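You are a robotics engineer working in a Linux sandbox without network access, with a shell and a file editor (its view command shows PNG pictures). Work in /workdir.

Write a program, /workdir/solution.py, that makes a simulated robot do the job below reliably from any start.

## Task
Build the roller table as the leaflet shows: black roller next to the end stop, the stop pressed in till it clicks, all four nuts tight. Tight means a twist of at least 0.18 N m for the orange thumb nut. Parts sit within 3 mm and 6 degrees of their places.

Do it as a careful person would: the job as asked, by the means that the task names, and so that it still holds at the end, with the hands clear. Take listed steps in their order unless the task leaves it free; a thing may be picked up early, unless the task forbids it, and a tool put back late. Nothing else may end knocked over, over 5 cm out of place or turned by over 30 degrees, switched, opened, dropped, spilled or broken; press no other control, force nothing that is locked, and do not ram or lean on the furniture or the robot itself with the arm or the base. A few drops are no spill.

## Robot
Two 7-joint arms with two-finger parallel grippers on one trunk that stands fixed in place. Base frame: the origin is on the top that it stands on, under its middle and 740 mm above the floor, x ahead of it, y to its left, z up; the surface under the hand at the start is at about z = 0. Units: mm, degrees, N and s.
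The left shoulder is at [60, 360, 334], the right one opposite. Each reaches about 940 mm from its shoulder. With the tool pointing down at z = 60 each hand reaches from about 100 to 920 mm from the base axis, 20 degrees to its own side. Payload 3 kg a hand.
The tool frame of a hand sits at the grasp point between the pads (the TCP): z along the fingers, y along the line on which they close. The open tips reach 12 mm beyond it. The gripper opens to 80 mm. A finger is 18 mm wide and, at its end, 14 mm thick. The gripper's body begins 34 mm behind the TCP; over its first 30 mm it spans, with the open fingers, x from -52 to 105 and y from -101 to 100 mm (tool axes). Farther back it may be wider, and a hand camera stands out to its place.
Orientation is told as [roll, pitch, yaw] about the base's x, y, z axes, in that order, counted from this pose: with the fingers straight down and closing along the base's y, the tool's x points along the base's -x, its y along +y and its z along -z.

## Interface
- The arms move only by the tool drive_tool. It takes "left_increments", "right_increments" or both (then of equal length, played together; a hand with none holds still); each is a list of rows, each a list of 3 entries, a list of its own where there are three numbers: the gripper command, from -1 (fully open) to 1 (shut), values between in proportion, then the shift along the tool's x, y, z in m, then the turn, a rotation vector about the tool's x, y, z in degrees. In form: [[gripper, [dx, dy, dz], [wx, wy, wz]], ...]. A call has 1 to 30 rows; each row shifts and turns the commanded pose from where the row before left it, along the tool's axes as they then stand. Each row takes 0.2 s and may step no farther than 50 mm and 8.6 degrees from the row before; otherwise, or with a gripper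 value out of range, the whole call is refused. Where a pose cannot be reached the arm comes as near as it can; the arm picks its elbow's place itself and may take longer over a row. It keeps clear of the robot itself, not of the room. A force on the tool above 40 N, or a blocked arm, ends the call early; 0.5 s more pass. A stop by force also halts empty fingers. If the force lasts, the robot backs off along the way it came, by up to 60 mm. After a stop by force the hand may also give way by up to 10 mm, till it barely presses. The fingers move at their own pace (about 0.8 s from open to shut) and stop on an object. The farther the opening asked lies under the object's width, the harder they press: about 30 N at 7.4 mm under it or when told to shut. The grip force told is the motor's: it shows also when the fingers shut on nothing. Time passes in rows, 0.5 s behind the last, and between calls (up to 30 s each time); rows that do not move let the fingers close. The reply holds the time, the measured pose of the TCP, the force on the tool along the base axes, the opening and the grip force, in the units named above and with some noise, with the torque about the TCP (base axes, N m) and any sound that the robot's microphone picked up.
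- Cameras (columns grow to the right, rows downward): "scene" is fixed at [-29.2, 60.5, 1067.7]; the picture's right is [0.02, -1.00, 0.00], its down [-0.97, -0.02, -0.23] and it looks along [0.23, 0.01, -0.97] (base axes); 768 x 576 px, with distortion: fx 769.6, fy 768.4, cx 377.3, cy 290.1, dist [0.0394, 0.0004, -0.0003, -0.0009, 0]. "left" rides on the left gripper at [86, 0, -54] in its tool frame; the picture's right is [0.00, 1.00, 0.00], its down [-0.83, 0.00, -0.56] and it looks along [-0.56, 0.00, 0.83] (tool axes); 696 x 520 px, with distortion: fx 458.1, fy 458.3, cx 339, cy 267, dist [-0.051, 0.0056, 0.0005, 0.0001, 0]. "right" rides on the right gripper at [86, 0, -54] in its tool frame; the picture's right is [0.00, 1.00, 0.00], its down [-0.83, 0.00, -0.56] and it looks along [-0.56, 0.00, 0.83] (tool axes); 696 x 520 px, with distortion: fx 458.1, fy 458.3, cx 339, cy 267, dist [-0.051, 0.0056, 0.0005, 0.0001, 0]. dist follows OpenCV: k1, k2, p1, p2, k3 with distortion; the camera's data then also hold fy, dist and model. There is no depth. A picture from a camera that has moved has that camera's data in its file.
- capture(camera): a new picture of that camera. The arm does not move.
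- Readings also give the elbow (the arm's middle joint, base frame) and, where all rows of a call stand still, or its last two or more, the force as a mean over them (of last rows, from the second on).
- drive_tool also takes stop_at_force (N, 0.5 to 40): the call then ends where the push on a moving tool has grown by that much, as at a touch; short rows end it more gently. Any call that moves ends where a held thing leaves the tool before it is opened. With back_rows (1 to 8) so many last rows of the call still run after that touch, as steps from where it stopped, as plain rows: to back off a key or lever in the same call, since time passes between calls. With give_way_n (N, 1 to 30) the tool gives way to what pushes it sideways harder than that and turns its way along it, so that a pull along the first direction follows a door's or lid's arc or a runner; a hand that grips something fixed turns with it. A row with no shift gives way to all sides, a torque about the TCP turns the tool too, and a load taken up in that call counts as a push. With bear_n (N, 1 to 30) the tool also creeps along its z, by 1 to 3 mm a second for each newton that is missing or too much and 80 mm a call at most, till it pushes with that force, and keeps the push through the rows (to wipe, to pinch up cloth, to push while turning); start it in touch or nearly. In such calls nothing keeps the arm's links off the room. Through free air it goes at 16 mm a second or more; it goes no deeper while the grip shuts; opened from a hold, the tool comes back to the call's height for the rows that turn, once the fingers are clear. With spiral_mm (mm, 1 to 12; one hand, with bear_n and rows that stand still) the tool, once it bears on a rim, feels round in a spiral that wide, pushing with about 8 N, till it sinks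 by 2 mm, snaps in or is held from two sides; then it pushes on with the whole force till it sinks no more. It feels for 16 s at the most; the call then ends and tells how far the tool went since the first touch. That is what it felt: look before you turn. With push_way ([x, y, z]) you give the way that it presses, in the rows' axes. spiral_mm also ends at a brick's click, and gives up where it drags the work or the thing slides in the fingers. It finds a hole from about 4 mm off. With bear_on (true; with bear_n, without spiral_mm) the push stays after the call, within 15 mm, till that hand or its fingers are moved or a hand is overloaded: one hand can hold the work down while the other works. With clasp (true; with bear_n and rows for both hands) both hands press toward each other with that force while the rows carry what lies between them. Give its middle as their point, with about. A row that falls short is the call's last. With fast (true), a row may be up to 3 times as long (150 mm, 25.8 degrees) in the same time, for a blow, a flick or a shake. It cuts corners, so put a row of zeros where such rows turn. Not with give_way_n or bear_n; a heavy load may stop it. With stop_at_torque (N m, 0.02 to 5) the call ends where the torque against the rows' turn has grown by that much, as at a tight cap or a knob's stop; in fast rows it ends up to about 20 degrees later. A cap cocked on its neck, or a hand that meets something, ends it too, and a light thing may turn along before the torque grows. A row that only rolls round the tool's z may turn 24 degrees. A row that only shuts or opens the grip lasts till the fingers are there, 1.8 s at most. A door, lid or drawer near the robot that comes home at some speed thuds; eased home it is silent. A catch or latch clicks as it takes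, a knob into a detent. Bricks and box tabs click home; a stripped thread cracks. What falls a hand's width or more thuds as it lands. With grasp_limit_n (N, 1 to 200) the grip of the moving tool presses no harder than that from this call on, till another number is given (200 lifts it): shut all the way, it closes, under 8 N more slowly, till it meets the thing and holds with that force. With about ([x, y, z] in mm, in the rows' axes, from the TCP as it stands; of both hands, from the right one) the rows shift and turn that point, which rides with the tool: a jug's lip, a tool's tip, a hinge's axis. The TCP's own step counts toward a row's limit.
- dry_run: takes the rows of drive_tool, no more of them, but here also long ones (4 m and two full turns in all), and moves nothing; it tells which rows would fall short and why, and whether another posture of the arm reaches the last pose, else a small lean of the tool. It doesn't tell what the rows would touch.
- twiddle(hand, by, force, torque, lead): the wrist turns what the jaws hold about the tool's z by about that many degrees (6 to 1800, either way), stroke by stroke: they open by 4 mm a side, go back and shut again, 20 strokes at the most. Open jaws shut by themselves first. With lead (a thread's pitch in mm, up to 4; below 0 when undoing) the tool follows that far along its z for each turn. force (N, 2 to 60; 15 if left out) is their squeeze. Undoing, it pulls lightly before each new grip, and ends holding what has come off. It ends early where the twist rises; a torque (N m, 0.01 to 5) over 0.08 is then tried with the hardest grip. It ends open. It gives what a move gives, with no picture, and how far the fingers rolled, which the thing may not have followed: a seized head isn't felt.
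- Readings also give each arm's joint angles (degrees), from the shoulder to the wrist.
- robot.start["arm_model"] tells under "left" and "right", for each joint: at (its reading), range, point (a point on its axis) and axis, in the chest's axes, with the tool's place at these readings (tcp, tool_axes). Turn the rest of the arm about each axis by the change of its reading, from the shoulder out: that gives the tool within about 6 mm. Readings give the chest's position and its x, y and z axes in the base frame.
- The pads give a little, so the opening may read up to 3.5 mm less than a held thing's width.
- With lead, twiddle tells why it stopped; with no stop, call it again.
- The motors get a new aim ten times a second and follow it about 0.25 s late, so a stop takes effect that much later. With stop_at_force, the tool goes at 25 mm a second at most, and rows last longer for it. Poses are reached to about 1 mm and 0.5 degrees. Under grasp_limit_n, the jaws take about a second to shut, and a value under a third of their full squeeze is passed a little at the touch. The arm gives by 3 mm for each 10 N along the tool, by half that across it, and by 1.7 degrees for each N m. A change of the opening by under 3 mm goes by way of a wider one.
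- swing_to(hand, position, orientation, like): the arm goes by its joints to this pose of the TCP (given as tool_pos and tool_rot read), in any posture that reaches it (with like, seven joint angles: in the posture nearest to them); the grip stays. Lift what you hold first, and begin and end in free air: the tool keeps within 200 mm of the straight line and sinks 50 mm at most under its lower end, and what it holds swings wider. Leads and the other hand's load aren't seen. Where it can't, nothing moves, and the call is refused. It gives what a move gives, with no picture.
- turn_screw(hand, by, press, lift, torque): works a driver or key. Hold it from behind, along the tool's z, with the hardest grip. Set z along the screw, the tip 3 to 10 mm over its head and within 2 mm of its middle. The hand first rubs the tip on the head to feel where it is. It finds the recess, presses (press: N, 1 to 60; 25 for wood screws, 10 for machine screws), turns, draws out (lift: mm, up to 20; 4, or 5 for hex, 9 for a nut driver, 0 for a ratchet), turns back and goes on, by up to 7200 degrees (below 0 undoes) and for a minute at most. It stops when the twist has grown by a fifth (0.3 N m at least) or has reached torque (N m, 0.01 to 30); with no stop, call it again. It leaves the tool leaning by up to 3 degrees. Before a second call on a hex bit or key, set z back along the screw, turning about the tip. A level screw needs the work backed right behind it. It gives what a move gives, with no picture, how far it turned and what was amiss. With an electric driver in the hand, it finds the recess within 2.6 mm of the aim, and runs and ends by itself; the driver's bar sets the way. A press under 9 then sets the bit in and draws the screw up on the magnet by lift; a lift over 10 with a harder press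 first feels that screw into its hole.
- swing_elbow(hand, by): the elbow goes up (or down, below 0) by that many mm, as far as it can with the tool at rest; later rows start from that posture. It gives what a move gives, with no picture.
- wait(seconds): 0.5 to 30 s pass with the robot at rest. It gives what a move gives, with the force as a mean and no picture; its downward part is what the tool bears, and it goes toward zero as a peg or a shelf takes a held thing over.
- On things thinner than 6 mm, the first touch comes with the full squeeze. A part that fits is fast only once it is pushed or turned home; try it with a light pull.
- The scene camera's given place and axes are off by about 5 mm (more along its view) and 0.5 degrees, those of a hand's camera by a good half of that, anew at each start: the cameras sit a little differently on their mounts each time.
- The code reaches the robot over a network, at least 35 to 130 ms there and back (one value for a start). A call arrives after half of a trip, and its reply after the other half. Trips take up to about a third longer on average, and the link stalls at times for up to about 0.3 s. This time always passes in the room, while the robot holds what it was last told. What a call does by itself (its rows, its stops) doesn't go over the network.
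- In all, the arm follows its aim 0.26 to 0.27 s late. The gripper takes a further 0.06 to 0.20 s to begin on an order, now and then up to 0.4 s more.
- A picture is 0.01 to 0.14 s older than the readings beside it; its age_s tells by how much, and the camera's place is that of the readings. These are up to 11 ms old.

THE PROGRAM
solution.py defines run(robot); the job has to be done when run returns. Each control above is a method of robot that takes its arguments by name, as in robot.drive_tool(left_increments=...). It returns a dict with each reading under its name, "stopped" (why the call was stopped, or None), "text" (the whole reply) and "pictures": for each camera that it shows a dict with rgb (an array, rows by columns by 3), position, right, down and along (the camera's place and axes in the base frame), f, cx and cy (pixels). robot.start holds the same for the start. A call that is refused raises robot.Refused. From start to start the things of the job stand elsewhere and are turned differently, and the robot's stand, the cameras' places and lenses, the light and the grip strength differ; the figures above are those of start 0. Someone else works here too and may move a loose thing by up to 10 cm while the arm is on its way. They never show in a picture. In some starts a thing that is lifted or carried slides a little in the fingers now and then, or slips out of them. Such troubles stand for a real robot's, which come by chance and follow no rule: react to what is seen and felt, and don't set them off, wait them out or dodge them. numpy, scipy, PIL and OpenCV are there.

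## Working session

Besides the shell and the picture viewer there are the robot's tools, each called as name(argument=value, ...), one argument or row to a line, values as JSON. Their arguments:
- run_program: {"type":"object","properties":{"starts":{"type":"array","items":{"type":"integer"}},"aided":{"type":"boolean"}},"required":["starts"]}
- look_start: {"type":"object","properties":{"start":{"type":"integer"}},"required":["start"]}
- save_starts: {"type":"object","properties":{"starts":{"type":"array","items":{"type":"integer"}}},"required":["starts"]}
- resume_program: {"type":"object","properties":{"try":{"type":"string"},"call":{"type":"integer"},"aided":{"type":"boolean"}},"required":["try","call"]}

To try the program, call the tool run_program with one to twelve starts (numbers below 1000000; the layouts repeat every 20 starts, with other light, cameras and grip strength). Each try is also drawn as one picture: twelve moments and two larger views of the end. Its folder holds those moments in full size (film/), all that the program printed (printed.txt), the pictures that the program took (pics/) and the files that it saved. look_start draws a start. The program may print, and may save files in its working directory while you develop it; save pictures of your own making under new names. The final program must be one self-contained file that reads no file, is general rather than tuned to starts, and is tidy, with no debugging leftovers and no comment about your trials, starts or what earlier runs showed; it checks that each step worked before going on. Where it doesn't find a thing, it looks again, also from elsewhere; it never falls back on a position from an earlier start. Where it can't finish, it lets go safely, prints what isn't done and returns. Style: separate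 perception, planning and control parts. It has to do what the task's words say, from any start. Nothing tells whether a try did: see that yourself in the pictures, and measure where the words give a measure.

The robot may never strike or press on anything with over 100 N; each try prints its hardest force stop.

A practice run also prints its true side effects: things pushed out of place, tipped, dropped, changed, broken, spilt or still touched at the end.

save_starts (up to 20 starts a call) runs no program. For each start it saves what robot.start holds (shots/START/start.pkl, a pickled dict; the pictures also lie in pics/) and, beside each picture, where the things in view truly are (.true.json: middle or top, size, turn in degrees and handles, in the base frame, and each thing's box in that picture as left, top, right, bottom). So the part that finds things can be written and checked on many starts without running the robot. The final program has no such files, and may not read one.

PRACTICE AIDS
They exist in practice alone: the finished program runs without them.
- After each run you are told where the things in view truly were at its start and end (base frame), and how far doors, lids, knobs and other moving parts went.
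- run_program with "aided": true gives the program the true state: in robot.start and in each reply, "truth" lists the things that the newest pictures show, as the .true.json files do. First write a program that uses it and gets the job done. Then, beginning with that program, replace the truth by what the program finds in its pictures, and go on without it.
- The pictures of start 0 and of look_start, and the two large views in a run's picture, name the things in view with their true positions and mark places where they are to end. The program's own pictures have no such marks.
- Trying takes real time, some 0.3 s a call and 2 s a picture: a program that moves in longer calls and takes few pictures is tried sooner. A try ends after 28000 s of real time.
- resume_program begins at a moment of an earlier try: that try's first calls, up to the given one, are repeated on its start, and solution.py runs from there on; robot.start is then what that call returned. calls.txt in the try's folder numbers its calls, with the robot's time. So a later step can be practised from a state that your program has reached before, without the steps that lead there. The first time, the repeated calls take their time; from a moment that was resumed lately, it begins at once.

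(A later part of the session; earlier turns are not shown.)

```bash
cd /workdir && cat src/p3_see.py | head -420
```

```text
# ======================================================================================
# Perception
# ======================================================================================

CAMERA_TILT = 34.2
CAMERA_MOUNT = pose((86, 0, -54), turn(Y, -CAMERA_TILT) @ turn(Z, 90))

# Each paint under white light: hue, leeway of the hue, least and greatest saturation.  Hue and
# saturation are the angle and length of (log red/green, log blue/green).
PAINTS = {
    "green": (-108, 24, 0.35, 9),
    "pink": (14, 25, 0.45, 9),
    "purple": (65, 25, 0.27, 9),
    "orange": (-56, 22, 0.58, 9),
    "silver": (0, 180, 0, 0.24),
    "black": (0, 180, 0, 0.5),
}
BRIGHT, DARK = 130, 58      # every picture is scaled to the first; black paint stays under the second


@dataclass(eq=False)
class Thing:
    shape: Shape
    place: np.ndarray
    astray: bool = False    # it has fallen or was moved, and may lie in any way
    sided: bool = False     # it must end with its own z up, though it looks the same either way

    @property
    def middle(self):
        return self.place[:3, 3]

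    @property
    def level(self):
        return bool(self.place[2, 2] > np.cos(np.radians(4)))

    @property
    def points(self):
        return apply(self.place, np.vstack([self.shape.edges[::3, 0], self.shape.skin[:, 0]]))


@dataclass(eq=False)
class Seat:
    """A part's place in the frame, and how far the work on it has come."""
    shape: Shape
    place: np.ndarray       # in the frame's axes
    part: Thing = None
    fast: bool = False      # lying home, clicked in or tight
    mishaps: int = 0
    hand: tuple = None      # the side, and the tool's pose in the frame's axes, that put the part in


@dataclass
class Fit:
    place: np.ndarray
    support: float      # share of the edge points that should show and do
    count: int          # edge points that should show
    score: float        # how closely and how clearly they show
    firmness: np.ndarray    # turns a change of the pose into the misfit that it would cause


class Camera:
    """What is known of one hand camera: how it sits on the tool, and what grey looks like to it."""

    def __init__(self):
        self.mount = CAMERA_MOUNT
        self.grey = None


class View:
    """One picture with the pose of the tool that took it."""

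    def __init__(self, picture, camera, tool, gap):
        self.camera, self.tool = camera, tool
        self.focal = np.array([picture["f"], picture.get("fy", picture["f"])])
        self.centre = np.array([picture["cx"], picture["cy"]])
        self.lens = np.array(picture.get("dist", np.zeros(5)), float)
        image = cv2.GaussianBlur(np.asarray(picture["rgb"], np.float32), (0, 0), 0.7)
        if camera.grey is None:
            camera.grey = np.median(image[::4, ::4].reshape(-1, 3), axis=0)
        image /= np.float32(camera.grey)
        self.image = image * np.float32(BRIGHT / np.percentile(image[::4, ::4].mean(2), 70))
        self.size = np.array(image.shape[1::-1])
        self.fingers = np.array([np.sort([np.array(low) * (1, s, 1), np.array(high) * (1, s, 1)], axis=0)
                                 for s in (-1, 1) for low, high in (
                                     ((-10, gap / 2, -14), (10, gap / 2 + 15, 12.5)),
                                     ((-12, gap / 2 + 7, -60), (12, gap / 2 + 32, -3)))])

    @property
    def place(self):
        return self.tool @ self.camera.mount

    def project(self, points):
        seen = apply(inv(self.place), points)
        x, y = (seen[:, :2] / np.maximum(seen[:, 2:], 1)).T
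        k1, k2, p1, p2, k3 = self.lens
        r = np.minimum(x * x + y * y, 2)
        gain = 1 + r * (k1 + r * (k2 + r * k3))
        bent = np.c_[x * gain + 2 * p1 * x * y + p2 * (r + 2 * x * x),
                     y * gain + 2 * p2 * x * y + p1 * (r + 2 * y * y)]
        return bent * self.focal + self.centre

    def ground(self, pixels, height):
        """Where the sights through these pixels meet the level plane at that height."""
        flat = (np.array(pixels, float).reshape(-1, 1, 2) - self.centre) / self.focal
        flat = cv2.undistortPoints(flat, np.eye(3), self.lens).reshape(-1, 2)
        ways = np.c_[flat, np.ones(len(flat))] @ self.place[:3, :3].T
        eye = self.place[:3, 3]
        return eye + ways * ((height - eye[2]) / np.minimum(ways[:, 2:], -0.05))

    def shows(self, points, others=(), grow=1.0):
        """Tells for each point whether it is in the picture and not behind a finger or a thing."""
        pixels, eye = self.project(points), self.place[:3, 3]
        shown = (pixels > 5).all(1) & (pixels < self.size - 6).all(1)
        shown &= (points - eye) @ self.place[:3, 2] > 20
        shown &= ~sights_blocked(self.camera.mount[:3, 3], apply(inv(self.tool), points), self.fingers, 1.0)
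        for thing in others:
            back = inv(thing.place)
            shown[shown] &= ~thing.shape.hides(apply(back, eye), apply(back, points[shown]), grow)
        return shown

    def colours(self, pixels):
        pixels = np.float32(pixels)
        return cv2.remap(self.image, pixels[..., 0], pixels[..., 1], cv2.INTER_CUBIC,
                         borderMode=cv2.BORDER_REPLICATE)


def has_paint(colours, paint, vivid=1.0):
    red, green, blue = np.moveaxis(np.log(np.maximum(colours, 0) + 3), -1, 0)
    hue, leeway, least, most = PAINTS[paint]
    chroma = (red - green + 1j * (blue - green)) * np.exp(-1j * np.radians(hue))
    good = (np.abs(np.angle(chroma, deg=True)) <= leeway) & (least * vivid <= abs(chroma)) & (abs(chroma) < most)
    if paint == "black":
        return good & (colours.mean(-1) < DARK)
    return good & (colours.max(-1) > (DARK if paint == "silver" else 20))


def paint_share(thing, view, others=(), vivid=1.0):
    """The share of the thing's visible skin that has its paint; None if too little shows."""
    points = apply(thing.place, thing.shape.skin[:, 0])
    normals = thing.shape.skin[:, 1] @ thing.place[:3, :3].T
    shown = ((unit(view.place[:3, 3] - points) * normals).sum(1) > 0.4) & view.shows(points, others)
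    if shown.sum() < 3:
        return None
    return has_paint(view.colours(view.project(points[shown])[None]), thing.shape.paint, vivid).mean()


class EdgeScan:
    """The picture's edges across the outline that a thing would have at a guessed pose."""

    def __init__(self, shape, place, view, others, spread, extra):
        points, tangents = shape.outline(apply(inv(place), view.place[:3, 3]))
        shown = view.shows(apply(place, points), others)
        points, tangents = points[shown], tangents[shown]
        pixels = view.project(apply(place, points))
        along = view.project(apply(place, points + 0.1 * tangents)) - pixels
        long_enough = norm(along, axis=1) > 0.02
        self.points, self.pixels, along = points[long_enough], pixels[long_enough], unit(along[long_enough])
        self.view, self.place, self.across = view, place, np.c_[-along[:, 1], along[:, 0]]
        self.slopes = np.stack([self.moved(nudged(place, 0.01 * d)) / 0.01 for d in np.eye(6)], axis=1)
        reach = min(60, np.ceil((np.abs(self.slopes) @ spread).max(initial=0) + extra))
        self.offsets = np.arange(-reach - 1, reach + 1.1, 0.5)
        self.peaks = self.fine = np.zeros((0, len(self.offsets)))
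        if len(self.points):
            line = self.pixels[:, None] + self.offsets[:, None] * self.across[:, None]
            profile = sum(view.colours(line + k * along[:, None]) for k in (-2, 0, 2)) / 3
            steep = norm(np.gradient(profile, axis=1), axis=2) * 2
            steep *= np.sqrt(120 / (np.abs(profile).mean(2) + 20))
            before, after = np.roll(steep, 1, axis=1), np.roll(steep, -1, axis=1)
            peak = (steep >= before) & (steep > after)
            peak[:, :2] = peak[:, -2:] = False
            self.peaks = np.where(peak, steep ** 2 / (steep ** 2 + 5.0 ** 2), 0)
            self.fine = self.offsets + 0.25 * (before - after) / np.minimum(before - 2 * steep + after, -1e-6)
            self.steep = np.where(peak, steep, 0)

    def moved(self, place):
        """How far each outline point moves across its edge if the thing is at that pose."""
        return ((self.view.project(apply(place, self.points)) - self.pixels) * self.across).sum(1)

    def votes(self, changes, blur):
        """How much edge lies under the outline after each of these changes of pose."""
        if not len(self.points):
            return np.zeros(len(changes))
        steps = np.arange(-int(2 * blur), int(2 * blur) + 1)
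        near = ndimage.grey_dilation(self.peaks, structure=-(steps[None] / (2.0 * blur)) ** 2)
        near = np.maximum(near, 0)
        near[:, [0, -1]] = 0
        column = np.rint(2 * (changes @ self.slopes.T - self.offsets[0])).astype(int)
        return near[np.arange(len(near)), np.clip(column, 0, near.shape[1] - 1)].sum(1)

    def matches(self, width):
        """Offset and weight of the edge that best belongs to each outline point."""
        if not len(self.points):
            return np.zeros(0), np.zeros(0)
        rows = np.arange(len(self.points))
        best = (np.sqrt(self.steep) * np.exp(-0.5 * (self.offsets / width) ** 2)).argmax(1)
        offsets = self.fine[rows, best]
        return offsets, self.peaks[rows, best] / (1 + (offsets / (0.5 * width)) ** 2)


def coarse_fit(shape, guess, views, spread, others=(), least=8):
    """The pose on a grid round the guess whose outline meets the most edges, and their share."""
    scans = [EdgeScan(shape, guess, view, others, spread, 3) for view in views]
    slopes = np.vstack([scan.slopes for scan in scans])
    if len(slopes) < least:
        return guess, 0.0
    travel = np.percentile(np.abs(slopes), 85, axis=0) * spread
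    blur = 1.5
    while np.prod(2 * np.rint(travel / blur) + 1) > 3000:
        blur *= 1.2
    grids = [np.linspace(-s, s, 2 * int(n) + 1) if n else [0] for s, n in zip(spread, np.rint(travel / blur))]
    changes = np.array(list(itertools.product(*grids)))
    share = sum(scan.votes(changes, blur) for scan in scans) / len(slopes)
    best = np.argmax(share - 0.02 * ((changes / np.maximum(spread, 1e-6)) ** 2).sum(1))
    return nudged(guess, changes[best]), share[best]


def fit(shape, guess, views, spread, others=()):
    """Lays the shape's outline on the pictures' edges.

    spread tells how far the thing may be from the guess, along and about its own axes.
    """
    spread = np.array(spread, float)
    place, _ = coarse_fit(shape, guess, views, spread, others)
    trust = np.diag(0.6 / np.maximum(spread, 1e-4))
    for width in (2.5, 1.8, 1.3, 1.3):
        scans = [EdgeScan(shape, place, view, others, 0 * spread, 2 * width) for view in views]
        offsets, weights = np.hstack([scan.matches(width) for scan in scans])
        root = np.sqrt(weights)
        rows = np.vstack([np.vstack([scan.slopes for scan in scans]) * root[:, None], trust])
        wanted = np.r_[offsets * root, trust @ change_between(place, guess)]
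        place = nudged(place, np.linalg.lstsq(rows, wanted, rcond=None)[0])
    count = max(len(weights), 1)
    return Fit(place, np.sum(weights > 0.25) / count, count, weights.sum() / count, np.linalg.cholesky(rows.T @ rows).T)


def best_fit(shape, guesses, views, spread, others=(), least=20):
    """The best fit from several guesses, of which at least so many edge points must show."""
    spread = np.array(spread, float)
    rough = sorted((coarse_fit(shape, guess, views, spread, others, least) for guess in guesses),
                   key=lambda result: -result[1])
    return max((fit(shape, place, views, spread / 2, others) for place, _ in rough[:3]),
               key=lambda result: result.score * (result.count >= least))


def calibrate(camera, views, frame):
    """Works out how the camera sits on the tool from several views of the frame.

    Returns the frame's pose, or None if the views do not agree on it.
    """
    for spread in ((8, 8, 6, 0.6, 0.6, 1.5), (1.5, 1.5, 1.5, 0.3, 0.3, 0.4)):
        fits = [(view, fit(FRAME, frame, [view], spread)) for view in views]
        seen = [(view.tool, inv(view.place) @ f.place, f.firmness) for view, f in fits if f.support > 0.55]
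        if len(seen) < 3:
            return None

        def unpack(values):
            return nudged(CAMERA_MOUNT, values[:6]), at(values[6], values[7], 0, values[8])

        def misfit(values):
            mount, place = unpack(values)
            return np.concatenate([firmness @ change_between(tool @ mount @ relative, place)
                                   for tool, relative, firmness in seen] + [values[:6] / (8, 8, 8, 1, 1, 1)])

        camera.mount, frame = unpack(least_squares(misfit, np.r_[np.zeros(6), frame[:2, 3], yaw_of(frame)]).x)
    return frame if fit(FRAME, frame, views, (0.3, 0.3, 0, 0, 0, 0.1)).support > 0.6 else None


def blobs(view, paint, height, least, most, others=()):
    """Patches of a paint, with an area between least and most and on no known thing, as points on a level plane."""
    pixel_area = ((view.place[2, 3] - height) / view.focal[0]) ** 2
    known, patches = [thing for thing in others if thing.shape.paint == paint or thing.shape is LEAFLET], []
    for vivid in (1.0, 1.5):
        mask = has_paint(view.image, paint, vivid)
        if known and mask.any():
            mask[mask] = view.shows(view.ground(np.argwhere(mask)[:, ::-1], 0), known, 2.0)
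        mask = cv2.morphologyEx(np.uint8(mask), cv2.MORPH_OPEN, np.ones((3, 3)))
        count, labels, stats, _ = cv2.connectedComponentsWithStats(mask)
        patches += [view.ground(np.argwhere(labels == label)[::3, ::-1], height) for label in range(1, count)
                    if least < stats[label, cv2.CC_STAT_AREA] * pixel_area < most]
    return patches


def box_round(points):
    """The pose, x along its length, and the length of the smallest level rectangle round some points."""
    centre, sides, yaw = cv2.minAreaRect(np.float32(points[:, :2]))
    return at(*centre, points[0, 2], yaw + 90 * (sides[0] < sides[1])), max(sides)


def ground_edges(view, height, yaw, cell=2.0):
    """Edge strength across and along the direction yaw, on a grid over a level plane."""
    middle = view.ground([view.centre], height)[0]
    half = 0.85 * norm(view.place[:3, 3] - middle)
    steps = np.arange(-half, half, cell)
    grid = apply(at(*middle, yaw), np.stack(np.meshgrid(steps, steps, [0]), axis=-1)[:, :, 0])
    pixels = view.project(grid.reshape(-1, 3)).reshape(*grid.shape[:2], 2)
    flat = view.colours(pixels) * (pixels > 0).all(2, keepdims=True) * (pixels < view.size).all(2, keepdims=True)
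    inside = ndimage.minimum_filter(flat.sum(2) > 0, 3)
    across, along = (norm(slope, axis=2) * inside for slope in np.gradient(flat, axis=(0, 1)))
    return grid, [np.maximum(a - b, 0) / (a + 6) for a, b in ((across, along), (along, across))]


def strongest(scores, grid, yaw, apart):
    """The local peaks of a score over a ground grid, as (score, pose)."""
    peaks = np.argwhere((scores == ndimage.maximum_filter(scores, apart)) & (scores > 0.2))
    return [(scores[i, j], at(*grid[i, j, :2], 0, yaw)) for i, j in peaks]


def distinct(seeds, apart, most):
    """The best-scoring poses that lie well apart."""
    kept = []
    for _, place in sorted(seeds, key=lambda seed: -seed[0]):
        if len(kept) < most and all(norm(place[:3, 3] - other[:3, 3]) > apart for other in kept):
            kept.append(place)
    return kept


def roller_seeds(view, height):
    """Places where two edges run side by side, a roller's width apart, between two ends."""
    seeds = []
    for yaw in range(0, 180, 9):
        grid, (across, along) = ground_edges(view, height, yaw)
        sides = ndimage.uniform_filter1d(ndimage.maximum_filter1d(across, 3, axis=0), 29, axis=1)
        ends = ndimage.uniform_filter1d(ndimage.maximum_filter1d(along, 3, axis=1), 11, axis=0)
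        sides = np.minimum(np.roll(sides, 7, axis=0), np.roll(sides, -7, axis=0))
        ends = np.minimum(np.roll(ends, 17, axis=1), np.roll(ends, -17, axis=1))
        seeds += strongest(np.sqrt(np.maximum(sides * ends, 0)), grid, yaw, 9)
    return distinct(seeds, 14, 40)


def confirmed(shape, result, views, others, support=0.55):
    """Tells whether a fit's edges and the paint inside them bear it out."""
    vivid = 0.35 if result.support > 0.65 else 1.0      # within clear edges, glare may pale the paint
    shares = [paint_share(Thing(shape, result.place), view, others, vivid) for view in views]
    shares = [share for share in shares if share is not None]
    return result.count >= 25 and result.support > support and bool(shares) and np.mean(shares) > 0.5


def level_spread(shape, shift, yaw):
    """The spread of a fit in which a part stays level; a long part's heading is the better known."""
    return shift, shift, 0, 0, 0, yaw * {NUT: 0, RAIL: 0.27}.get(shape, 1)


def find_parts(view, shape, others):
    """All parts of one shape that the view shows in good order on a board, apart from the known other things."""
    if shape in ROLLERS:
        seeds = roller_seeds(view, 19)
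    else:
        patches = blobs(view, shape.paint, BOARD_TOP + 1.3 * shape.rest, 150, 2500 if shape is NUT else 12000)
        seeds = [box_round(points)[0] for points in patches]
    found = []
    for seed in seeds:
        seed, known = raised(seed, BOARD_TOP + shape.rest - seed[2, 3]), [*others, *found]
        if view.shows(seed[None, :3, 3], known)[0] and clearance(seed[None, :3, 3], known) > 8:
            guesses = [seed @ spin(Z, yaw) for yaw in range(0, 180, 15 if shape is STOP else 180)]
            result = best_fit(shape, guesses, [view], level_spread(shape, 8, 8), known)
            if confirmed(shape, result, [view], known) and clearance(result.place[None, :3, 3], known) > 8:
                found.append(Thing(shape, result.place))
    return found


def lookalike(view, place, others):
    """Tells whether a seeming roller is but the leaflet's print, or a known thing that runs the same way."""
    behind, shown = view.ground(view.project(apply(place, np.outer(range(-30, 31, 5), X))), 15), True
    for thing in others:
        if thing.shape in (LEAFLET, FOOT) or abs(thing.place[:3, 0] @ place[:3, 0]) > 0.85:
            shown &= view.shows(behind, [thing], -5 if thing.shape in ROLLERS else 0.9)
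    return np.mean(shown) < 0.35


def suspects(view, shape, others):
    """Rough poses, the likeliest first, at which a view from above may show a part that is not yet known."""
    if shape not in ROLLERS:
        patches = blobs(view, shape.paint, 20, 90, 12000, others)
        patches += [np.vstack(patches)] if patches and shape is RAIL else []
        size = {NUT: 28, STOP: 55, RAIL: 245}[shape]
        rated = [(1 - abs(np.log(length / size)), seed) for seed, length in map(box_round, patches)]
        return distinct([seed for seed in rated if seed[0] > (0.8 if shape is RAIL else 0.3)], 25, 3)
    rated = []
    for height in (19, 50):
        for seed in roller_seeds(view, height):
            result = fit(shape, raised(seed, height), [view], (7, 5, 14, 0, 20, 6))
            if not lookalike(view, result.place, others):
                rated.append((result.score * (paint_share(Thing(shape, result.place), view) or 0), result.place))
    return distinct([seed for seed in rated if seed[0] > 0.25], 25, 2)


# The rolls, pitches and yaws in which a fallen part is looked for, and the leeway round each of them.
TUMBLES = {NUT: ([0], range(10, 180, 20), range(0, 360, 24), (12, 12, 0)),
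           STOP: (range(0, 180, 30), (-25, 0, 25, 90), range(0, 180, 20), (15, 13, 10)),
           RAIL: (range(0, 180, 30), range(-16, 17, 4), (-4, 0, 4), (15, 2.5, 2.5)),
           **dict.fromkeys(ROLLERS, ([0], range(-48, 49, 16), range(-24, 25, 12), (0, 9, 7)))}


def find_stray(shape, seed, views, others):
    """The part that lies, turned in any way, along the first view's sight to a rough pose; or None.

    The first view helps to measure it only where there are too few others.
    """
    *angles, swing = TUMBLES[shape]
    eye, views = views[0].place[:3, 3], views[len(views) > 3:]
    sight, seed = (eye - seed[:3, 3]) / (eye[2] - seed[2, 3]), at(*seed[:3, 3], yaw_of(seed))
    turns = [spin(Z, yaw) @ spin(Y, pitch) @ spin(X, roll) for roll, pitch, yaw in itertools.product(*angles)]
    places = [pose((height - seed[2, 3]) * sight) @ seed @ turned for height in range(6, 80, 7) for turned in turns]
    body = np.vstack([apply(place, 0.85 * shape.skin[::2, 0]) for place in places])
    merit = -len(views) * (gaps_from(body, others) < -4).reshape(len(places), -1).mean(1)
    for view in views:
        painted = has_paint(view.colours(view.project(body).reshape(len(places), -1, 2)), shape.paint)
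        merit += ((painted - 0.6) * view.shows(body, others).reshape(len(places), -1)).mean(1)
    places, spread = [places[i] for i in np.argsort(-merit)[:160]], np.r_[25 if shape is RAIL else 7, 7, 7, swing]

    def sunk(place):
        return max(0, -1.5 - gaps_from(apply(place, shape.skin[:, 0]), others).min())

    for free, keep, weight in (((1, 1, 1, 0, 0, 0), 50, 0.01), ((0, 0, 0, 1, 1, 1), 30, 0.02), (1 / 3, 8, 0.04)):
        rough = [coarse_fit(shape, place, views, spread * free, others, 40) for place in places]
        places = [place for place, _ in sorted(rough, key=lambda result: weight * sunk(result[0]) - result[1])[:keep]]
    places = [fit(shape, place, views, spread / 3, others).place for place in places]
    fits = [fit(shape, place, views, spread / 5, others) for place in places]
    best = max(fits, key=lambda result: (result.score - 0.25 - 0.05 * sunk(result.place)) * result.count)
```

```bash
cd /workdir && sed -n '420,600p' src/p3_see.py
```

```text
    best = max(fits, key=lambda result: (result.score - 0.25 - 0.05 * sunk(result.place)) * result.count)
    if sunk(best.place) > 3 or not confirmed(shape, best, views, others, 0.6):
        return None
    turns = shape.likes if shape.round is None else [spin(shape.round, angle) for angle in range(360)]
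    place = max((best.place @ turned for turned in turns), key=lambda place: place[2, 2] - abs(place[2, 1]))
    level = fit(shape, at(*place[:3, 3], yaw_of(place)), views, (1, 1, 1, 0, 0, 0.5), others)
    return Thing(shape, level.place if place[2, 2] > 0.98 and level.score > best.score - 0.03 else place, True)


def find_frame(view, others=()):
    """The frame's pose, searched for round every green patch that could be its socket."""
    fits = [best_fit(FRAME, [at(*points.mean(0)[:2], 0, yaw) @ pose(-SOCKET_X * X) for yaw in range(0, 360, 6)],
                     [view], (12, 14, 0, 0, 0, 3), others, least=150)
            for points in blobs(view, "green", 36, 300, 6000)]
    fits = [fit(FRAME, f.place, [view], (3, 3, 5, 0, 0, 0.5), others) for f in fits if f.count > 100]
    best = max(fits, key=lambda f: f.support * f.count, default=None)
    return at(*best.place[:2, 3], 0, yaw_of(best.place)) if best and best.support > 0.5 else None


def find_leaflet(views, others, known=None):
    """The leaflet, searched for along the longest straight edges on the table and where it was seen before."""
    seeds = []
    for view, yaw in itertools.product(views, range(-135, -44, 3)):
        grid, (across, _) = ground_edges(view, 4, yaw, 3.0)
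        seeds += strongest(ndimage.uniform_filter1d(ndimage.maximum_filter1d(across, 2, axis=0), 70, axis=1),
                           grid, yaw, (7, 70))
    seeds = [seed for seed in seeds if clearance(raised(seed[1], 10)[None, :3, 3], others) > 30]
    guesses = [place @ pose(slide * X) for place in distinct(seeds, 50, 14) for slide in range(-180, 181, 60)]
    places = [best_fit(LEAFLET, guesses, views, (32, 8, 0, 0, 0, 3), others, least=90).place] if guesses else []
    fits = [fit(LEAFLET, place @ pose(columns * COLUMN * X), views, (10, 5, 0, 0, 0, 1.5), others)
            for place in places + ([known.place] if known else []) for columns in range(-2, 3)]
    best = max(fits, key=lambda result: (result.score - 0.4) * result.count, default=None)
    return Thing(LEAFLET, best.place) if best and best.count > 90 and best.support > 0.5 else known


def gaps_from(points, things):
    """Each point's distance from the table and the things."""
    return np.min([points[:, 2], *(thing.shape.gaps(apply(inv(thing.place), points)) for thing in things)], axis=0)


def clearance(points, things):
    """The least distance of any of the points from any of the things."""
    return min((thing.shape.gaps(apply(inv(thing.place), points)).min() for thing in things), default=np.inf)


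def find_in_hand(view, load):
    """The held part's pose in the tool's axes; the farther it seems to have slid, the plainer that must be."""
    shape, guess = load.shape, view.tool @ load.place
    pitch = 0.6 if shape is RAIL else 2.2
    spread = np.array((1.6, 0.6, 1.2, 0, pitch, 0.3))
    starts = [nudged(guess, (x, 0, z, 0, 2 * pitch * k, 0))
              for x in (0, -3, 3) for z in (0, 2, -2, -4, -6) for k in (0, -1, 1, -2, 2)]
    rough = sorted((coarse_fit(shape, start, [view], spread) for start in starts), key=lambda result: -result[1])
    fits = [fit(shape, place, [view], spread / 2) for place, _ in rough[:10]]
    fits += [fit(shape, guess, [view], spread), fit(shape, guess, [view], spread * (1, 1, 0, 0, 0, 1))]
    best = max(fits, key=lambda f: f.score - 0.03 * norm(change_between(guess, f.place) * (0.5, 0, 1, 0, 1 / pitch, 0)))
    return inv(view.tool) @ best.place if best.support > 0.4 else load.place


class Scene:
    """What stands where, as last seen."""

    def __init__(self, shoulders):
        self.posts = [Thing(STAND, np.eye(4)), *(Thing(FOOT, at(x, y, 0)) for x, y, _ in shoulders)]
        self.frame = self.leaflet = None
        self.seats = [Seat(shape, place) for shape, place in STEPS]
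        self.loose = []
        self.fixtures = [Thing(BOUNDS, np.eye(4))]      # also the boards, and what holds the parts on them
        self.spots = []         # parts as they could be set down

    @property
    def built(self):
        return [seat.part for seat in self.seats if seat.part]

    def next_seat(self):
        return next((seat for seat in self.seats if not (seat.part and seat.fast)), None)

    def things(self, without=None):
        everything = (*self.posts, self.frame, self.leaflet, *self.built, *self.loose)
        return [thing for thing in everything if thing and thing is not without]

    @contextlib.contextmanager
    def lacking(self, part):
        """The scene as it will be once a loose part has been taken up."""
        self.loose.remove(part)
        yield
        self.loose.append(part)

    def parts(self, shape):
        return [part for part in self.loose if part.shape is shape]

    def missing(self):
        """The kinds of part of which fewer are known than the open seats need."""
        needed = [seat.shape for seat in self.seats if not seat.part]
        return [shape for shape in dict.fromkeys(needed) if len(self.parts(shape)) < needed.count(shape)]

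    def add_parts(self, view):
        """Notes the parts that a view shows as they were laid out, and what they lie on."""
        for shape in sorted(self.missing(), key=lambda shape: shape in ROLLERS):
            for part in find_parts(view, shape, self.things()):
                self.loose.append(part)
                foot = raised(part.place, -shape.rest)
                if shape is RAIL:
                    self.add_board(foot if foot[0, 1] > 0 else foot @ spin(Z, 180))
                elif shape is not NUT:
                    self.fixtures.append(Thing(POCKET if shape is STOP else CRADLE, foot))
                    self.spots += [Thing(kind, part.place) for kind in ROLLERS if shape in ROLLERS]

    def add_board(self, strip):
        """Notes a board by the strip along its far edge on which a rail lies, and the room there and beyond it."""
        self.fixtures.append(Thing(BOARD, strip @ pose(-RAIL_ON_BOARD * Y)))
        for line in (strip, strip @ at(0, 75, -BOARD_TOP), strip @ at(0, 150, -BOARD_TOP)):
            self.spots.append(Thing(RAIL, raised(line, RAIL.rest)))
            self.spots += [Thing(NUT, line @ at(x, 0, NUT.rest)) for x in range(-80, 81, 40)]
            self.spots += [Thing(STOP, line @ at(x, 0, STOP.rest, yaw)) for x in (-80, 80) for yaw in (0, 90)]

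    def free_spots(self, part):
        """Free places in which a part would lie still, the nearest first."""
        spots = [spot.place for spot in self.spots
                 if spot.shape is part.shape and clearance(spot.points, self.things(part)) > 10]
        return sorted(spots, key=lambda spot: norm(spot[:3, 3] - part.middle))

    def take_stock(self, view):
        """Follows the frame in a view from above, and forgets the parts that are no longer where they were."""
        if not self.track_frame(view):
            place = find_frame(view)
            if place is not None:
                self.move_frame(place)
        seat = self.next_seat()
        if seat.hand and view.shows(Thing(seat.shape, self.frame.place @ seat.place).points, self.posts).all():
            self.check_seat(seat, view)
        for part in [part for part in self.loose if view.shows(part.points, self.posts).all()]:
            self.refit(part, view, 2)

    def note_upside_down(self, seat):
        """Counts the part in a seat as a loose one that has to be turned over."""
        self.loose.append(Thing(seat.shape, seat.part.place @ spin(Y, 180), astray=True, sided=True))
        seat.part = seat.hand = None

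    def move_frame(self, place):
        shift = place @ inv(self.frame.place)
        for thing in (self.frame, *self.built):
            thing.place = shift @ thing.place

    def track_frame(self, view, *in_front):
        """Follows the frame where it has moved a little; tells whether it was found."""
        for spread, least in (((2.5, 2.5, 0, 0, 0, 0.8), 10), ((8, 8, 0, 0, 0, 3), 30)):
            result = fit(FRAME, self.frame.place, [view], spread, [*self.built, *in_front])
            if result.count >= least and result.support > 0.55:
                self.move_frame(result.place)
                return True
        return False

    def refit(self, part, view, shift):
        """Measures a loose part anew, unless it is hidden; forgets it, and tells so, if it is not there."""
        shape, others = part.shape, self.things(part)
        result = fit(shape, part.place, [view], level_spread(shape, shift, shift) if part.level else (1, 1, 1, 0, 0, 0),
                     others)
        if confirmed(shape, result, [view], others, 0.45 if part.astray else 0.55):
            part.place = result.place
        elif result.count >= 25:
            self.loose.remove(part)
        return part in self.loose

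    def check_seat(self, seat, view):
        """Notes, and tells, whether the view shows a part in the seat."""
        seat.part = None
        others = [self.frame, *self.built]
        for height in (THREAD, 0) if seat.shape is NUT else (0,):
            place = raised(self.frame.place @ seat.place, height)
            result = fit(seat.shape, place, [view], (2.5, 2.5, 0, 0, 0, 0.6 * (seat.shape is RAIL)), others)
            if confirmed(seat.shape, result, [view], others, 0.4) and norm(change_between(place, result.place)) < 3:
                seat.part = Thing(seat.shape, place)
        return seat.part is not None
```

```bash
cd /workdir && cat src/p4_plan.py
```

```text
# ======================================================================================
# Planning
# ======================================================================================

DOWN = np.diag([-1.0, 1.0, -1.0])       # the tool's axes with the fingers straight down
TABLE = np.eye(4)
FINGER_TIP = 12                         # beyond the tool's origin
STANDOFF = 50                           # the hand looks at a part from this far before its grip
ALONG_PADS = (1, 0, 1, 0, 1, 0)         # the ways in which a part can lie off its planned place between the pads
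FIRST_TURN = 100                        # takes a nut onto its thread
BODY_ROOM = 36                          # the robot keeps a hand this far from its own body
JOINT_MARGINS = [(8, -8)] * 3 + [(40, 0)] + [(8, -8)] * 3      # the elbow may fold up fully, but not stretch out
TILTS = (0, 10, -10, 15, 20, 25, 30, 35, 40)
ANY_TILT = (0, 12, -12, 24, -24, 32, -32, 40, -40, 50, 57)


@dataclass(eq=False)
class Hold:
    """One way of having a part between the fingers."""
    shape: Shape        # the part, in axes that have z up and the fingers close along y
    tips: float         # height of the lowest fingertip in these axes
    touch: float        # the pads bear on the part up to this far over the tips
    opening: float      # of the fingers on their way to the part
    slides: tuple = (0,)        # places along x where it may be held
    off_middle: float = 1 / 12  # what each mm of that costs
    tilts: tuple = ANY_TILT
    sags: tuple = (0,)          # turns about y from which it settles by itself when set down
    cost: float = 0.0

    def tight(self):
        """The same hold for where there is hardly room for the fingers."""
        return replace(self, tips=self.tips + 1.5, touch=self.touch - 1.5, opening=self.shape.width + 4, cost=2.5)

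    def grip(self, tilt, slide):
        """The tool's pose in the part's axes, with the pads' bearing patch at slide along the part."""
        rotation = turn(Y, tilt) @ DOWN
        pad = PAD @ rotation.T
        bearing = pad[pad[:, 2] <= pad[:, 2].min() + self.touch]
        return pose((-slide - bearing[:, 0].mean(), 0, self.tips - pad[:, 2].min()), rotation)


@dataclass
class Insertion:
    """How one kind of part is put in."""
    release: float      # opening that lets it go
    entry: float        # height over its seat at which the part can first meet the frame
    push: float         # force that ends its way down
    caught: tuple       # between these heights over its seat it has found its way in
    leans: tuple = (0,)         # turns about its length with which it may go in, the best first


def either_side(*distances):
    return 0, *(sign * distance for distance in distances for sign in (1, -1))


# The first hold of each part is the one that it is built in with; the others take it up from wherever it fell.
HOLDS = {
    STOP: [Hold(STOP, 5, 20, 36, tilts=TILTS),
           Hold(STOP, 2, 20, 22, either_side(12)),
           Hold(STOP.turned(Y, 90, 12), -4, 25, 26, either_side(8, 16), 1 / 20),
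           Hold(STOP.turned(X + Y + Z, 120, 46), -4.5, 10.5, 54, either_side(8, 16), 1 / 20),
           Hold(STOP.turned(X, 90, 50), -4.5, 10.5, 58, either_side(10))],
    RAIL: [Hold(RAIL, -3.5, 9.5, 40, (4, 40, 76), 1 / 50, TILTS),
           Hold(RAIL, -2.5, 8.5, 28, either_side(25, 50, 75), 1 / 25),
           Hold(RAIL.turned(X, 90, 12), -2, 11, 26, either_side(25, 50, 75), 1 / 25)],
    NUT: [Hold(NUT, -7.5, 12.5, 42, tilts=(0,)),
          Hold(NUT, -7.5, 12.5, 42, tilts=TILTS[1:]),
          *(Hold(NUT.turned(Y, angle, NUT.width), -4, 8, 33, either_side(3), 1 / 3, sags=either_side(12), cost=1)
            for angle in range(0, 181, 45))],
    **{roller: [Hold(roller, -4.5, 9, 42, (0, -10, -17, -22), tilts=TILTS),
                Hold(roller, -3.5, 7, 32, either_side(12, 24)),
                Hold(roller.turned(Z, 90, 66), 5.2, 6, 75, cost=1)] for roller in ROLLERS},
}
INSERTIONS = {
    STOP: Insertion(22, 14, 5, (-4, 5)),
    RAIL: Insertion(28, 21, 5, (-4, 6)),
    NUT: Insertion(33, 9, 3, (THREAD - 2.6, THREAD + 1.6)),
    **dict.fromkeys(ROLLERS, Insertion(28, 21, 3, (-4, 6), (16, 14, 12, 8, 4, 0))),
}
# How a part can lie on its side, halfway to lying right, in the axes of the part that lies right.
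ON_ITS_SIDE = {STOP: [pose(-sink * Z, turn(Z, yaw) @ turn(axis, 90))
                      for axis, sink in ((X, 19), (Y, 2)) for yaw in (0, 180)],
               RAIL: [pose(3 * Z, turn(X, 90))],
               NUT: [pose(2.8 * Z, turn(Z, yaw) @ turn(Y, 90)) for yaw in range(0, 360, 90)]}


def skin_of(low, high, step):
    """Points spread over the faces of a block."""
    axes = [np.linspace(a, b, int(np.ceil((b - a) / step)) + 1) for a, b in zip(low, high)]
    points = np.array(list(itertools.product(*axes)))
    return points[((points == low) | (points == high)).any(1)]


PALM = np.vstack([skin_of((-22, -101, -50), (22, 101, -34), 9), skin_of((-22, -101, -108), (22, 101, -50), 22),
                  skin_of((-53, -20, -82), (-22, 20, -45), 12), skin_of((22, -15, -98), (112, 15, -49), 14),
                  [turn(Z, angle) @ (47, 0, z) for angle in range(0, 360, 30) for z in range(-290, -107, 26)]])
FINGER = np.array([(x * np.interp(z, (-20, -4), (10.5, 9)), y * np.interp(z, (-22, -6), (26, 14.3)), z)
                   for x, y in ((-1, 0), (1, 0), (-1, 1), (0, 1), (1, 1)) for z in (*range(12, -19, -3), -26, -34)])
FINGER_END = np.array([[(-9, 0, -34), (9, 14.3, FINGER_TIP)]])
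STUDS = np.array(list(itertools.product((-STUD_X, STUD_X), (-STUD_Y, STUD_Y), range(STUD_TOP - 3, WALL_TOP, -4))))
PAD = np.array(list(itertools.product(np.linspace(-9, 9, 13), [0], np.linspace(-8, FINGER_TIP, 15))))


def finger_points(gap):
    finger = FINGER + gap / 2 * Y
    return np.vstack([finger, finger * (1, -1, 1)])


def backed(tool, distance):
    return tool @ pose(-distance * Z)


def lifted(tool, part):
    """The tool's pose with the part drawn straight up out of its cradle, pocket or socket."""
    return raised(tool, 20 if part.shape is STOP else 12)


def hovering(tool, shape):
    """The tool's pose from which a part goes straight down into its seat."""
    return raised(tool, INSERTIONS[shape].entry + 9)


def aimed(target, distance, pitch, yaw):
    """The tool's pose from which its camera looks at a point."""
    rotation = turn(Z, yaw) @ turn(Y, pitch) @ DOWN
    return pose(target - rotation @ apply(CAMERA_MOUNT, distance * Z), rotation)


def thinned(poses, count=12):
    return [poses[i] for i in np.unique(np.linspace(0, len(poses) - 1, count).astype(int))]


def screwed(tool, axis, angles):
    """The tool's poses after clockwise turns round an upright axis."""
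    return [pose(axis) @ spin(Z, -angle) @ pose(-axis) @ tool for angle in angles]


def between(a, b, step, angle=8.0):
    """Evenly spaced poses on the straight way from a to b, without a."""
    change = change_between(a, b)
    count = int(max(1, np.ceil(norm(change[:3]) / step), np.ceil(norm(change[3:]) / angle)))
    return [nudged(a, change * (i + 1) / count) for i in range(count)]


class Linkage:
    """The kinematics of one arm."""

    def __init__(self, start, side):
        model = start["arm_model"][side]
        chest = pose(start["chest position"], np.transpose(start["chest axes"]))
        self.readings, self.limits = np.array(model["at"]), np.array(model["range"]) + JOINT_MARGINS
        self.points, self.axes = apply(chest, model["point"]), unit(np.array(model["axis"]) @ chest[:3, :3].T)
        self.tool = chest @ pose(model["tcp"], np.transpose(model["tool_axes"]))
        self.shoulder = self.points[0]

    def chain(self, joints):
        """The tool's pose, and a point and the axis of each joint."""
        moved, points, axes = np.eye(4), [], []
        for point, axis, angle in zip(self.points, self.axes, joints - self.readings):
            points.append(apply(moved, point))
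            axes.append(moved[:3, :3] @ axis)
            rotation = turn(axis, angle)
            moved = moved @ pose(point - rotation @ point, rotation)
        return moved @ self.tool, np.array(points), np.array(axes)

    def solve(self, tool, near=None):
        """Joint angles for a pose, elbow up or else like the angles near; None if there are none."""
        free_roll, middle = near is None, self.limits[6].mean()
        if free_roll:
            away = tool[:3, 3] - self.shoulder
            near = np.array([np.degrees(np.arctan2(away[1], away[0])) * self.axes[0, 2], 0, 0, 135, 0, 45, 0])
            now, _, axes = self.chain(near)
            near[6] = yaw_of(inv(now) @ tool) * np.sign(axes[6] @ now[:3, 2])
        joints = np.array(near, float)
        for _ in range(20):
            now, points, axes = self.chain(joints)
            error = np.r_[(tool - now)[:3, 3] / 300, cv2.Rodrigues(tool[:3, :3] @ now[:3, :3].T)[0].ravel()]
            if norm(error) < 1e-3:
                if free_roll:
                    joints[6] = (joints[6] - middle + 180) % 360 - 180 + middle
                return joints
            slopes = np.vstack([np.cross(axes, now[:3, 3] - points).T / 300, axes.T]) * (np.arange(7) != 2)
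            step = slopes.T @ np.linalg.solve(slopes @ slopes.T + 1e-4 * np.eye(6), error)
            joints += np.degrees(step) * min(1, 0.5 / np.abs(step).max())
        return None

    def slack(self, joints):
        """How far the joints are from their limits."""
        if joints is None:
            return -np.inf
        return np.minimum(joints - self.limits[:, 0], self.limits[:, 1] - joints).min()

    def over(self, tool, height):
        """The pose raised to a height, and drawn outward if the arm cannot fold so far."""
        outward = unit((tool[:3, 3] - self.shoulder) * (1, 1, 0))
        for distance in range(0, 121, 15):
            above = pose(distance * outward) @ raised(tool, max(0, height - tool[2, 3]))
            joints = self.solve(above)
            if self.slack(joints) > (2 if height > tool[2, 3] else 0):
                return above, joints
        return None, None

    def arc(self, start, end):
        """The tool's poses while all joints turn evenly from one set of angles to another."""
        ends = self.chain(start)[0], self.chain(end)[0]
        count = int(1 + max(norm((ends[1] - ends[0])[:3, 3]) / 35, np.abs(end - start).max() / 7.5))
        return [self.chain(joints)[0] for joints in np.linspace(start, end, count + 1)[1:]]


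@dataclass
class Transfer:
    """One way of taking a part to where it is to go."""
    cost: float
    side: str
    part: Thing
    hold: Hold
    stance: np.ndarray  # the hold's axes in those of the part
    grip: np.ndarray    # the tool's pose in the hold's axes
    seat: np.ndarray    # where the hold's axes are to end, in those of what the part is put on

    @property
    def grasp(self):
        return self.part.place @ self.stance @ self.grip


def stances(part, hold):
    """The ways, with their costs, to lay a hold's axes on a part; the pads square a part that they meet askew."""
    shape, found = part.shape, []
    askews = either_side(12, 24, 36) if part.astray and not part.sided else [0]
    for like, askew in itertools.product(shape.likes, askews):
        stance = like @ hold.shape.lean @ spin(X, askew)
        _, roll, upright = (part.place @ stance)[2, :3]
        rolling = shape.round is not None and abs(stance[:3, 0] @ shape.round) > 0.99
        if upright > 0.75 and abs(roll) < 0.6 and (rolling or abs(askew) < 30):
            found.append((4 * abs(roll) + (0 if rolling else abs(askew) / 8), stance))
    return sorted(found, key=lambda entry: entry[0])[:24]


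def endings(hold, seats):
    """The poses, with their costs, in which a hold's axes can end on any of some seats."""
    return [(cost + abs(sag) / 6, seat @ like @ hold.shape.lean @ spin(Y, sag))
            for (cost, seat), like, sag in itertools.product(seats, hold.shape.likes, hold.sags)
            if abs((seat @ like @ hold.shape.lean)[2, 1]) < 0.3]


class Planner:
    """Chooses grips and ways that the arms can reach and that keep clear of the scene."""

    def __init__(self, scene, linkages):
        self.scene, self.linkages = scene, linkages

    def sides(self, part):
        """The arms that can get at a part without crossing far over to the other side."""
        return [side for side, linkage in self.linkages.items() if part.middle[1] * np.sign(linkage.shoulder[1]) > -120]

    def near(self, tool, without, reach):
        """The things and fixtures that may be within some reach of the tool."""
        return [thing for thing in (*self.scene.things(without), *self.scene.fixtures)
                if norm((thing.place - tool)[:2, 3]) < reach + thing.shape.radius]

    def room(self, tool, points, without=None):
        """How far these points of the hand stay from everything."""
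        points = apply(tool, points)
        reach = norm(points[:, :2] - tool[:2, 3], axis=1).max() + 30
        return gaps_from(points, self.near(tool, without, reach)).min()

    def crowding(self, tool):
        """By how much the hand comes nearer to the robot's own body than the robot allows."""
        return max(0, BODY_ROOM - clearance(apply(tool, PALM), self.scene.posts))

    def pinch(self, tool, gap, without):
        """By how much the fingers come too near to something, and how far they stay from the nearest thing.

        They may all but touch what a part lies on, and the rollers in their slots, which give way a little.
        """
        fingers = apply(tool, finger_points(gap))
        harmless = *self.scene.fixtures, *(part for part in self.scene.built if part.shape in ROLLERS)
        things = self.near(tool, without, 80)
        studs = apply(inv(tool) @ self.scene.frame.place, STUDS)
        studs[:, 1] = np.abs(studs[:, 1]) - gap / 2
        gaps = np.array([fingers[:, 2].min(), gaps_to(studs, FINGER_END).min() - 3,
                         *(clearance(fingers, [thing]) for thing in things)])
        return max(0, *([0.3, 2, *(0.3 if thing in harmless else 2 for thing in things)] - gaps)), gaps.min()

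    def strain(self, side, tool, gap, without=None, graze=False):
        """The cost of having the tool at a pose; infinite if the arm or the hand does not fit."""
        if tool[2, 2] > -0.35:
            return np.inf
        too_near, nearest = self.pinch(tool, gap, without)
        room = self.room(tool, PALM, without) if not too_near or graze and nearest > -1 else 0
        joints = self.linkages[side].solve(tool) if room > 3.5 else None
        slack = self.linkages[side].slack(joints)
        if slack < 1.5:
            return np.inf
        cramped = max(0, 7 - slack) + max(0, 12 - room) + self.crowding(tool)
        return 3 * too_near + cramped / 2 + max(0, 1 - abs(joints[5]) / 10)

    def cost_of(self, side, stages, part, graze=False):
        """The worst strain among some poses of the tool, each with its gap."""
        worst = 0.0
        for tool, gap in stages:
            worst = max(worst, self.strain(side, tool, gap, part, graze))
            if worst == np.inf:
                break
        return worst

    def grasps(self, part, holds, graze=False):
        """The ways to take up a part, roughly the easiest first, as (least cost, side, hold, grip, takes).

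        A take is a stance in which the hand fits, as (cost, stance, the tool's yaw).
        """
        ways = {hold: stances(part, hold) for hold in holds}
        grips = [(hold.cost + abs(tilt) / 12 + abs(slide) * hold.off_middle, hold, hold.grip(tilt, slide))
                 for hold in holds if ways[hold] for tilt, slide in itertools.product(hold.tilts, hold.slides)]
        for (least, hold, grip), side in itertools.product(sorted(grips, key=lambda entry: entry[0]), self.sides(part)):
            takes, shut = [], hold.shape.width
            for cost, stance in ways[hold]:
                tool = part.place @ stance @ grip
                stages = [(tool, hold.opening), (lifted(tool, part), shut), (backed(tool, STANDOFF), hold.opening)]
                cost += self.cost_of(side, stages + [(tool, shut)] * part.astray, part, graze)
                takes += [(cost, stance, yaw_of(tool))] if cost < np.inf else []
            if takes:
                yield least, side, hold, grip, takes

    def puts(self, side, part, hold, grip, base, seats):
        """The endings in which a hand can put a part on a base with a grip, as (cost, ending, the tool's yaw)."""
        for cost, ending in endings(hold, seats):
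            tool, shut = base @ ending @ grip, hold.shape.width - 1
            stages = [(tool, shut), (hovering(tool, part.shape), shut)]
            if base is TABLE:
                stages += [(tool, hold.opening), (backed(raised(tool, 14), 28), hold.opening)]
            elif part.shape is NUT:
                stages += [(t, shut) for t in screwed(tool, (base @ ending)[:3, 3], range(20, FIRST_TURN + 1, 20))]
            elif part.shape is BLACK:       # a knock from the opening fingers would unlatch the end stop
                fingers = apply(tool, finger_points(INSERTIONS[BLACK].release))
                cost += 1.5 * max(0, 7.5 - clearance(fingers, self.scene.built))
            cost += self.cost_of(side, stages, part)
            if cost < np.inf:
                yield cost, ending, yaw_of(tool)

    def transfers(self, part, grasps, base, seats):
        """The ways to take a part by one of some grasps to one of some seats on a base, the best first."""
        found = []
        for least, side, hold, grip, takes in grasps:
            if sum(transfer.cost < least + 2 * part.astray for transfer in found) > 8:
                break
            for put_cost, ending, put_yaw in self.puts(side, part, hold, grip, base, seats):
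                options = [Transfer(least + put_cost + cost + abs(wrapped(put_yaw - yaw)) / 120,
                                    side, part, hold, stance, grip, ending) for cost, stance, yaw in takes
                           if not part.sided or (inv(seats[0][1]) @ ending @ inv(stance))[2, 2] > 0.5]
                found += sorted(options, key=lambda transfer: transfer.cost)[:1]
        return sorted(found, key=lambda transfer: transfer.cost)

    def to_seat(self, part, seat):
        """The ways to take a part that lies level straight to its seat in the frame."""
        leans = INSERTIONS[part.shape].leans
        seats = [((leans[0] - lean) / 10, seat @ spin(X, -lean)) for lean in leans]
        grasps = self.grasps(part, HOLDS[part.shape][:1]) if part.level else ()
        return self.transfers(part, grasps, self.scene.frame.place, seats)

    def relays(self, part, seat):
        """Batches of ways to set a part down: where it can go on to its seat, or else on its side in the clear."""
        shape, spots, good = part.shape, self.scene.free_spots(part), []
        holds = HOLDS[shape] + [hold.tight() for hold in HOLDS[shape][1:]] if part.astray else HOLDS[shape][:2]
        grasps = list(self.grasps(part, holds, part.astray))
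        with self.scene.lacking(part):
            for spot in spots if grasps else ():
                onward = self.to_seat(Thing(shape, spot), seat)[:1] if len(good) < 4 or shape is STOP else []
                good += [(transfer.cost + norm(spot[:3, 3] - part.middle) / 100, spot) for transfer in onward]
        good.sort(key=lambda entry: entry[0])
        for entry in good:
            yield self.transfers(part, grasps, TABLE, [entry])
        for (_, spot), lying in itertools.product(good * part.astray, ON_ITS_SIDE.get(shape, ())):
            transfers = self.transfers(part, grasps, TABLE, [(0, spot @ lying)])
            if transfers and (shape is RAIL or self.can_right(part, spot @ lying, good)):
                yield transfers

    def can_right(self, part, place, spots):
        """Tells whether a part, if it lay at another place, could be set down right in one of some spots."""
        moved = replace(part, place=place)
        with self.scene.lacking(part):
            return any(self.transfers(moved, [grasp], TABLE, [spot])
                       for grasp in self.grasps(moved, HOLDS[part.shape]) for spot in spots)

    def turning_grips(self, axis):
        """Upright grips on a seated nut as (span of a stroke, side, the tool's pose at its start)."""
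        tools, found = screwed(at(*axis) @ HOLDS[NUT][0].grip(0, 0), axis, range(0, 360, 6)), []
        clear = [self.room(tool, PALM) > 8 and not self.crowding(tool) for tool in tools]
        for side, linkage in self.linkages.items():
            free = [good and linkage.slack(linkage.solve(tool)) > 2 for good, tool in zip(clear, tools)]
            for first in (i for i in range(len(tools)) if free[i] and not free[i - 1]):
                whole = 6 * ((free[first:] + free).index(False) - 1)
                found += [(whole / parts, side, tools[first] @ spin(Z, k * whole / parts / 2))
                          for parts in (1, 2, 4) for k in range(2 * parts - 1)]
        return [grip for grip in found if grip[0] >= 20]

    def route(self, side, start, goal, points, without=None):
        """Poses that lead the hand from start to goal over everything; None if there is no way."""
        linkage = self.linkages[side]
        ends = [(tool[:3, 3], self.room(tool, points, without)) for tool in (start, goal)]

        def passable(tool, widening):
            needed = min(16, *(room + widening * norm(tool[:3, 3] - end) for end, room in ends))
            return self.room(tool, points, without) > needed - 1.5

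        lowest = min(start[2, 3], goal[2, 3])
        for height in lowest + np.array([0, 25, 50, 75, 100, 130, 170, 220, 280]):
            (first, first_joints), (last, last_joints) = linkage.over(start, height), linkage.over(goal, height)
            if first is None or last is None:
                continue
            up, down = between(start, first, 25), between(last, goal, 25)
            across = [*linkage.arc(first_joints, last_joints)[:-1], last]
            if (all(passable(tool, 0.15) for tool in (first, *across))
                    and all(passable(tool, 0) and linkage.slack(linkage.solve(tool)) > 0 for tool in up + down)):
                return up + across + down
        return None

    def viewpoints(self, side, sights):
        """The tool's poses for sights (target, distance, pitch, yaw), drawn back where the hand needs room."""
        poses = []
        for target, distance, pitch, yaw in sights:
            options = (aimed(target, distance + more, pitch + steeper, yaw)
                       for more, steeper in itertools.product((0, 40, 80, 130), (0, 10, 20)))
            poses += itertools.islice((tool for tool in options if self.strain(side, tool, 80) < 1
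                                       and self.room(tool, np.vstack([PALM, finger_points(80)])) > 25), 1)
        return poses

    def frame_views(self, side):
        """Poses that show the frame from different sides, to calibrate a camera by."""
        return self.viewpoints(side, [(apply(self.scene.frame.place, (along, 0, WALL_TOP)), *rest) for along, *rest in
                                      ((-90, 200, 34, 0), (-30, 180, 15, -45), (40, 180, 15, 45), (110, 200, 34, 0))])

    def part_views(self, side, point):
        """Poses that show a point from straight above and from three sides."""
        return self.viewpoints(side, [(point, 220, pitch, yaw) for pitch, yaw in ((34, 0), (5, -70), (5, 0), (5, 70))])
```

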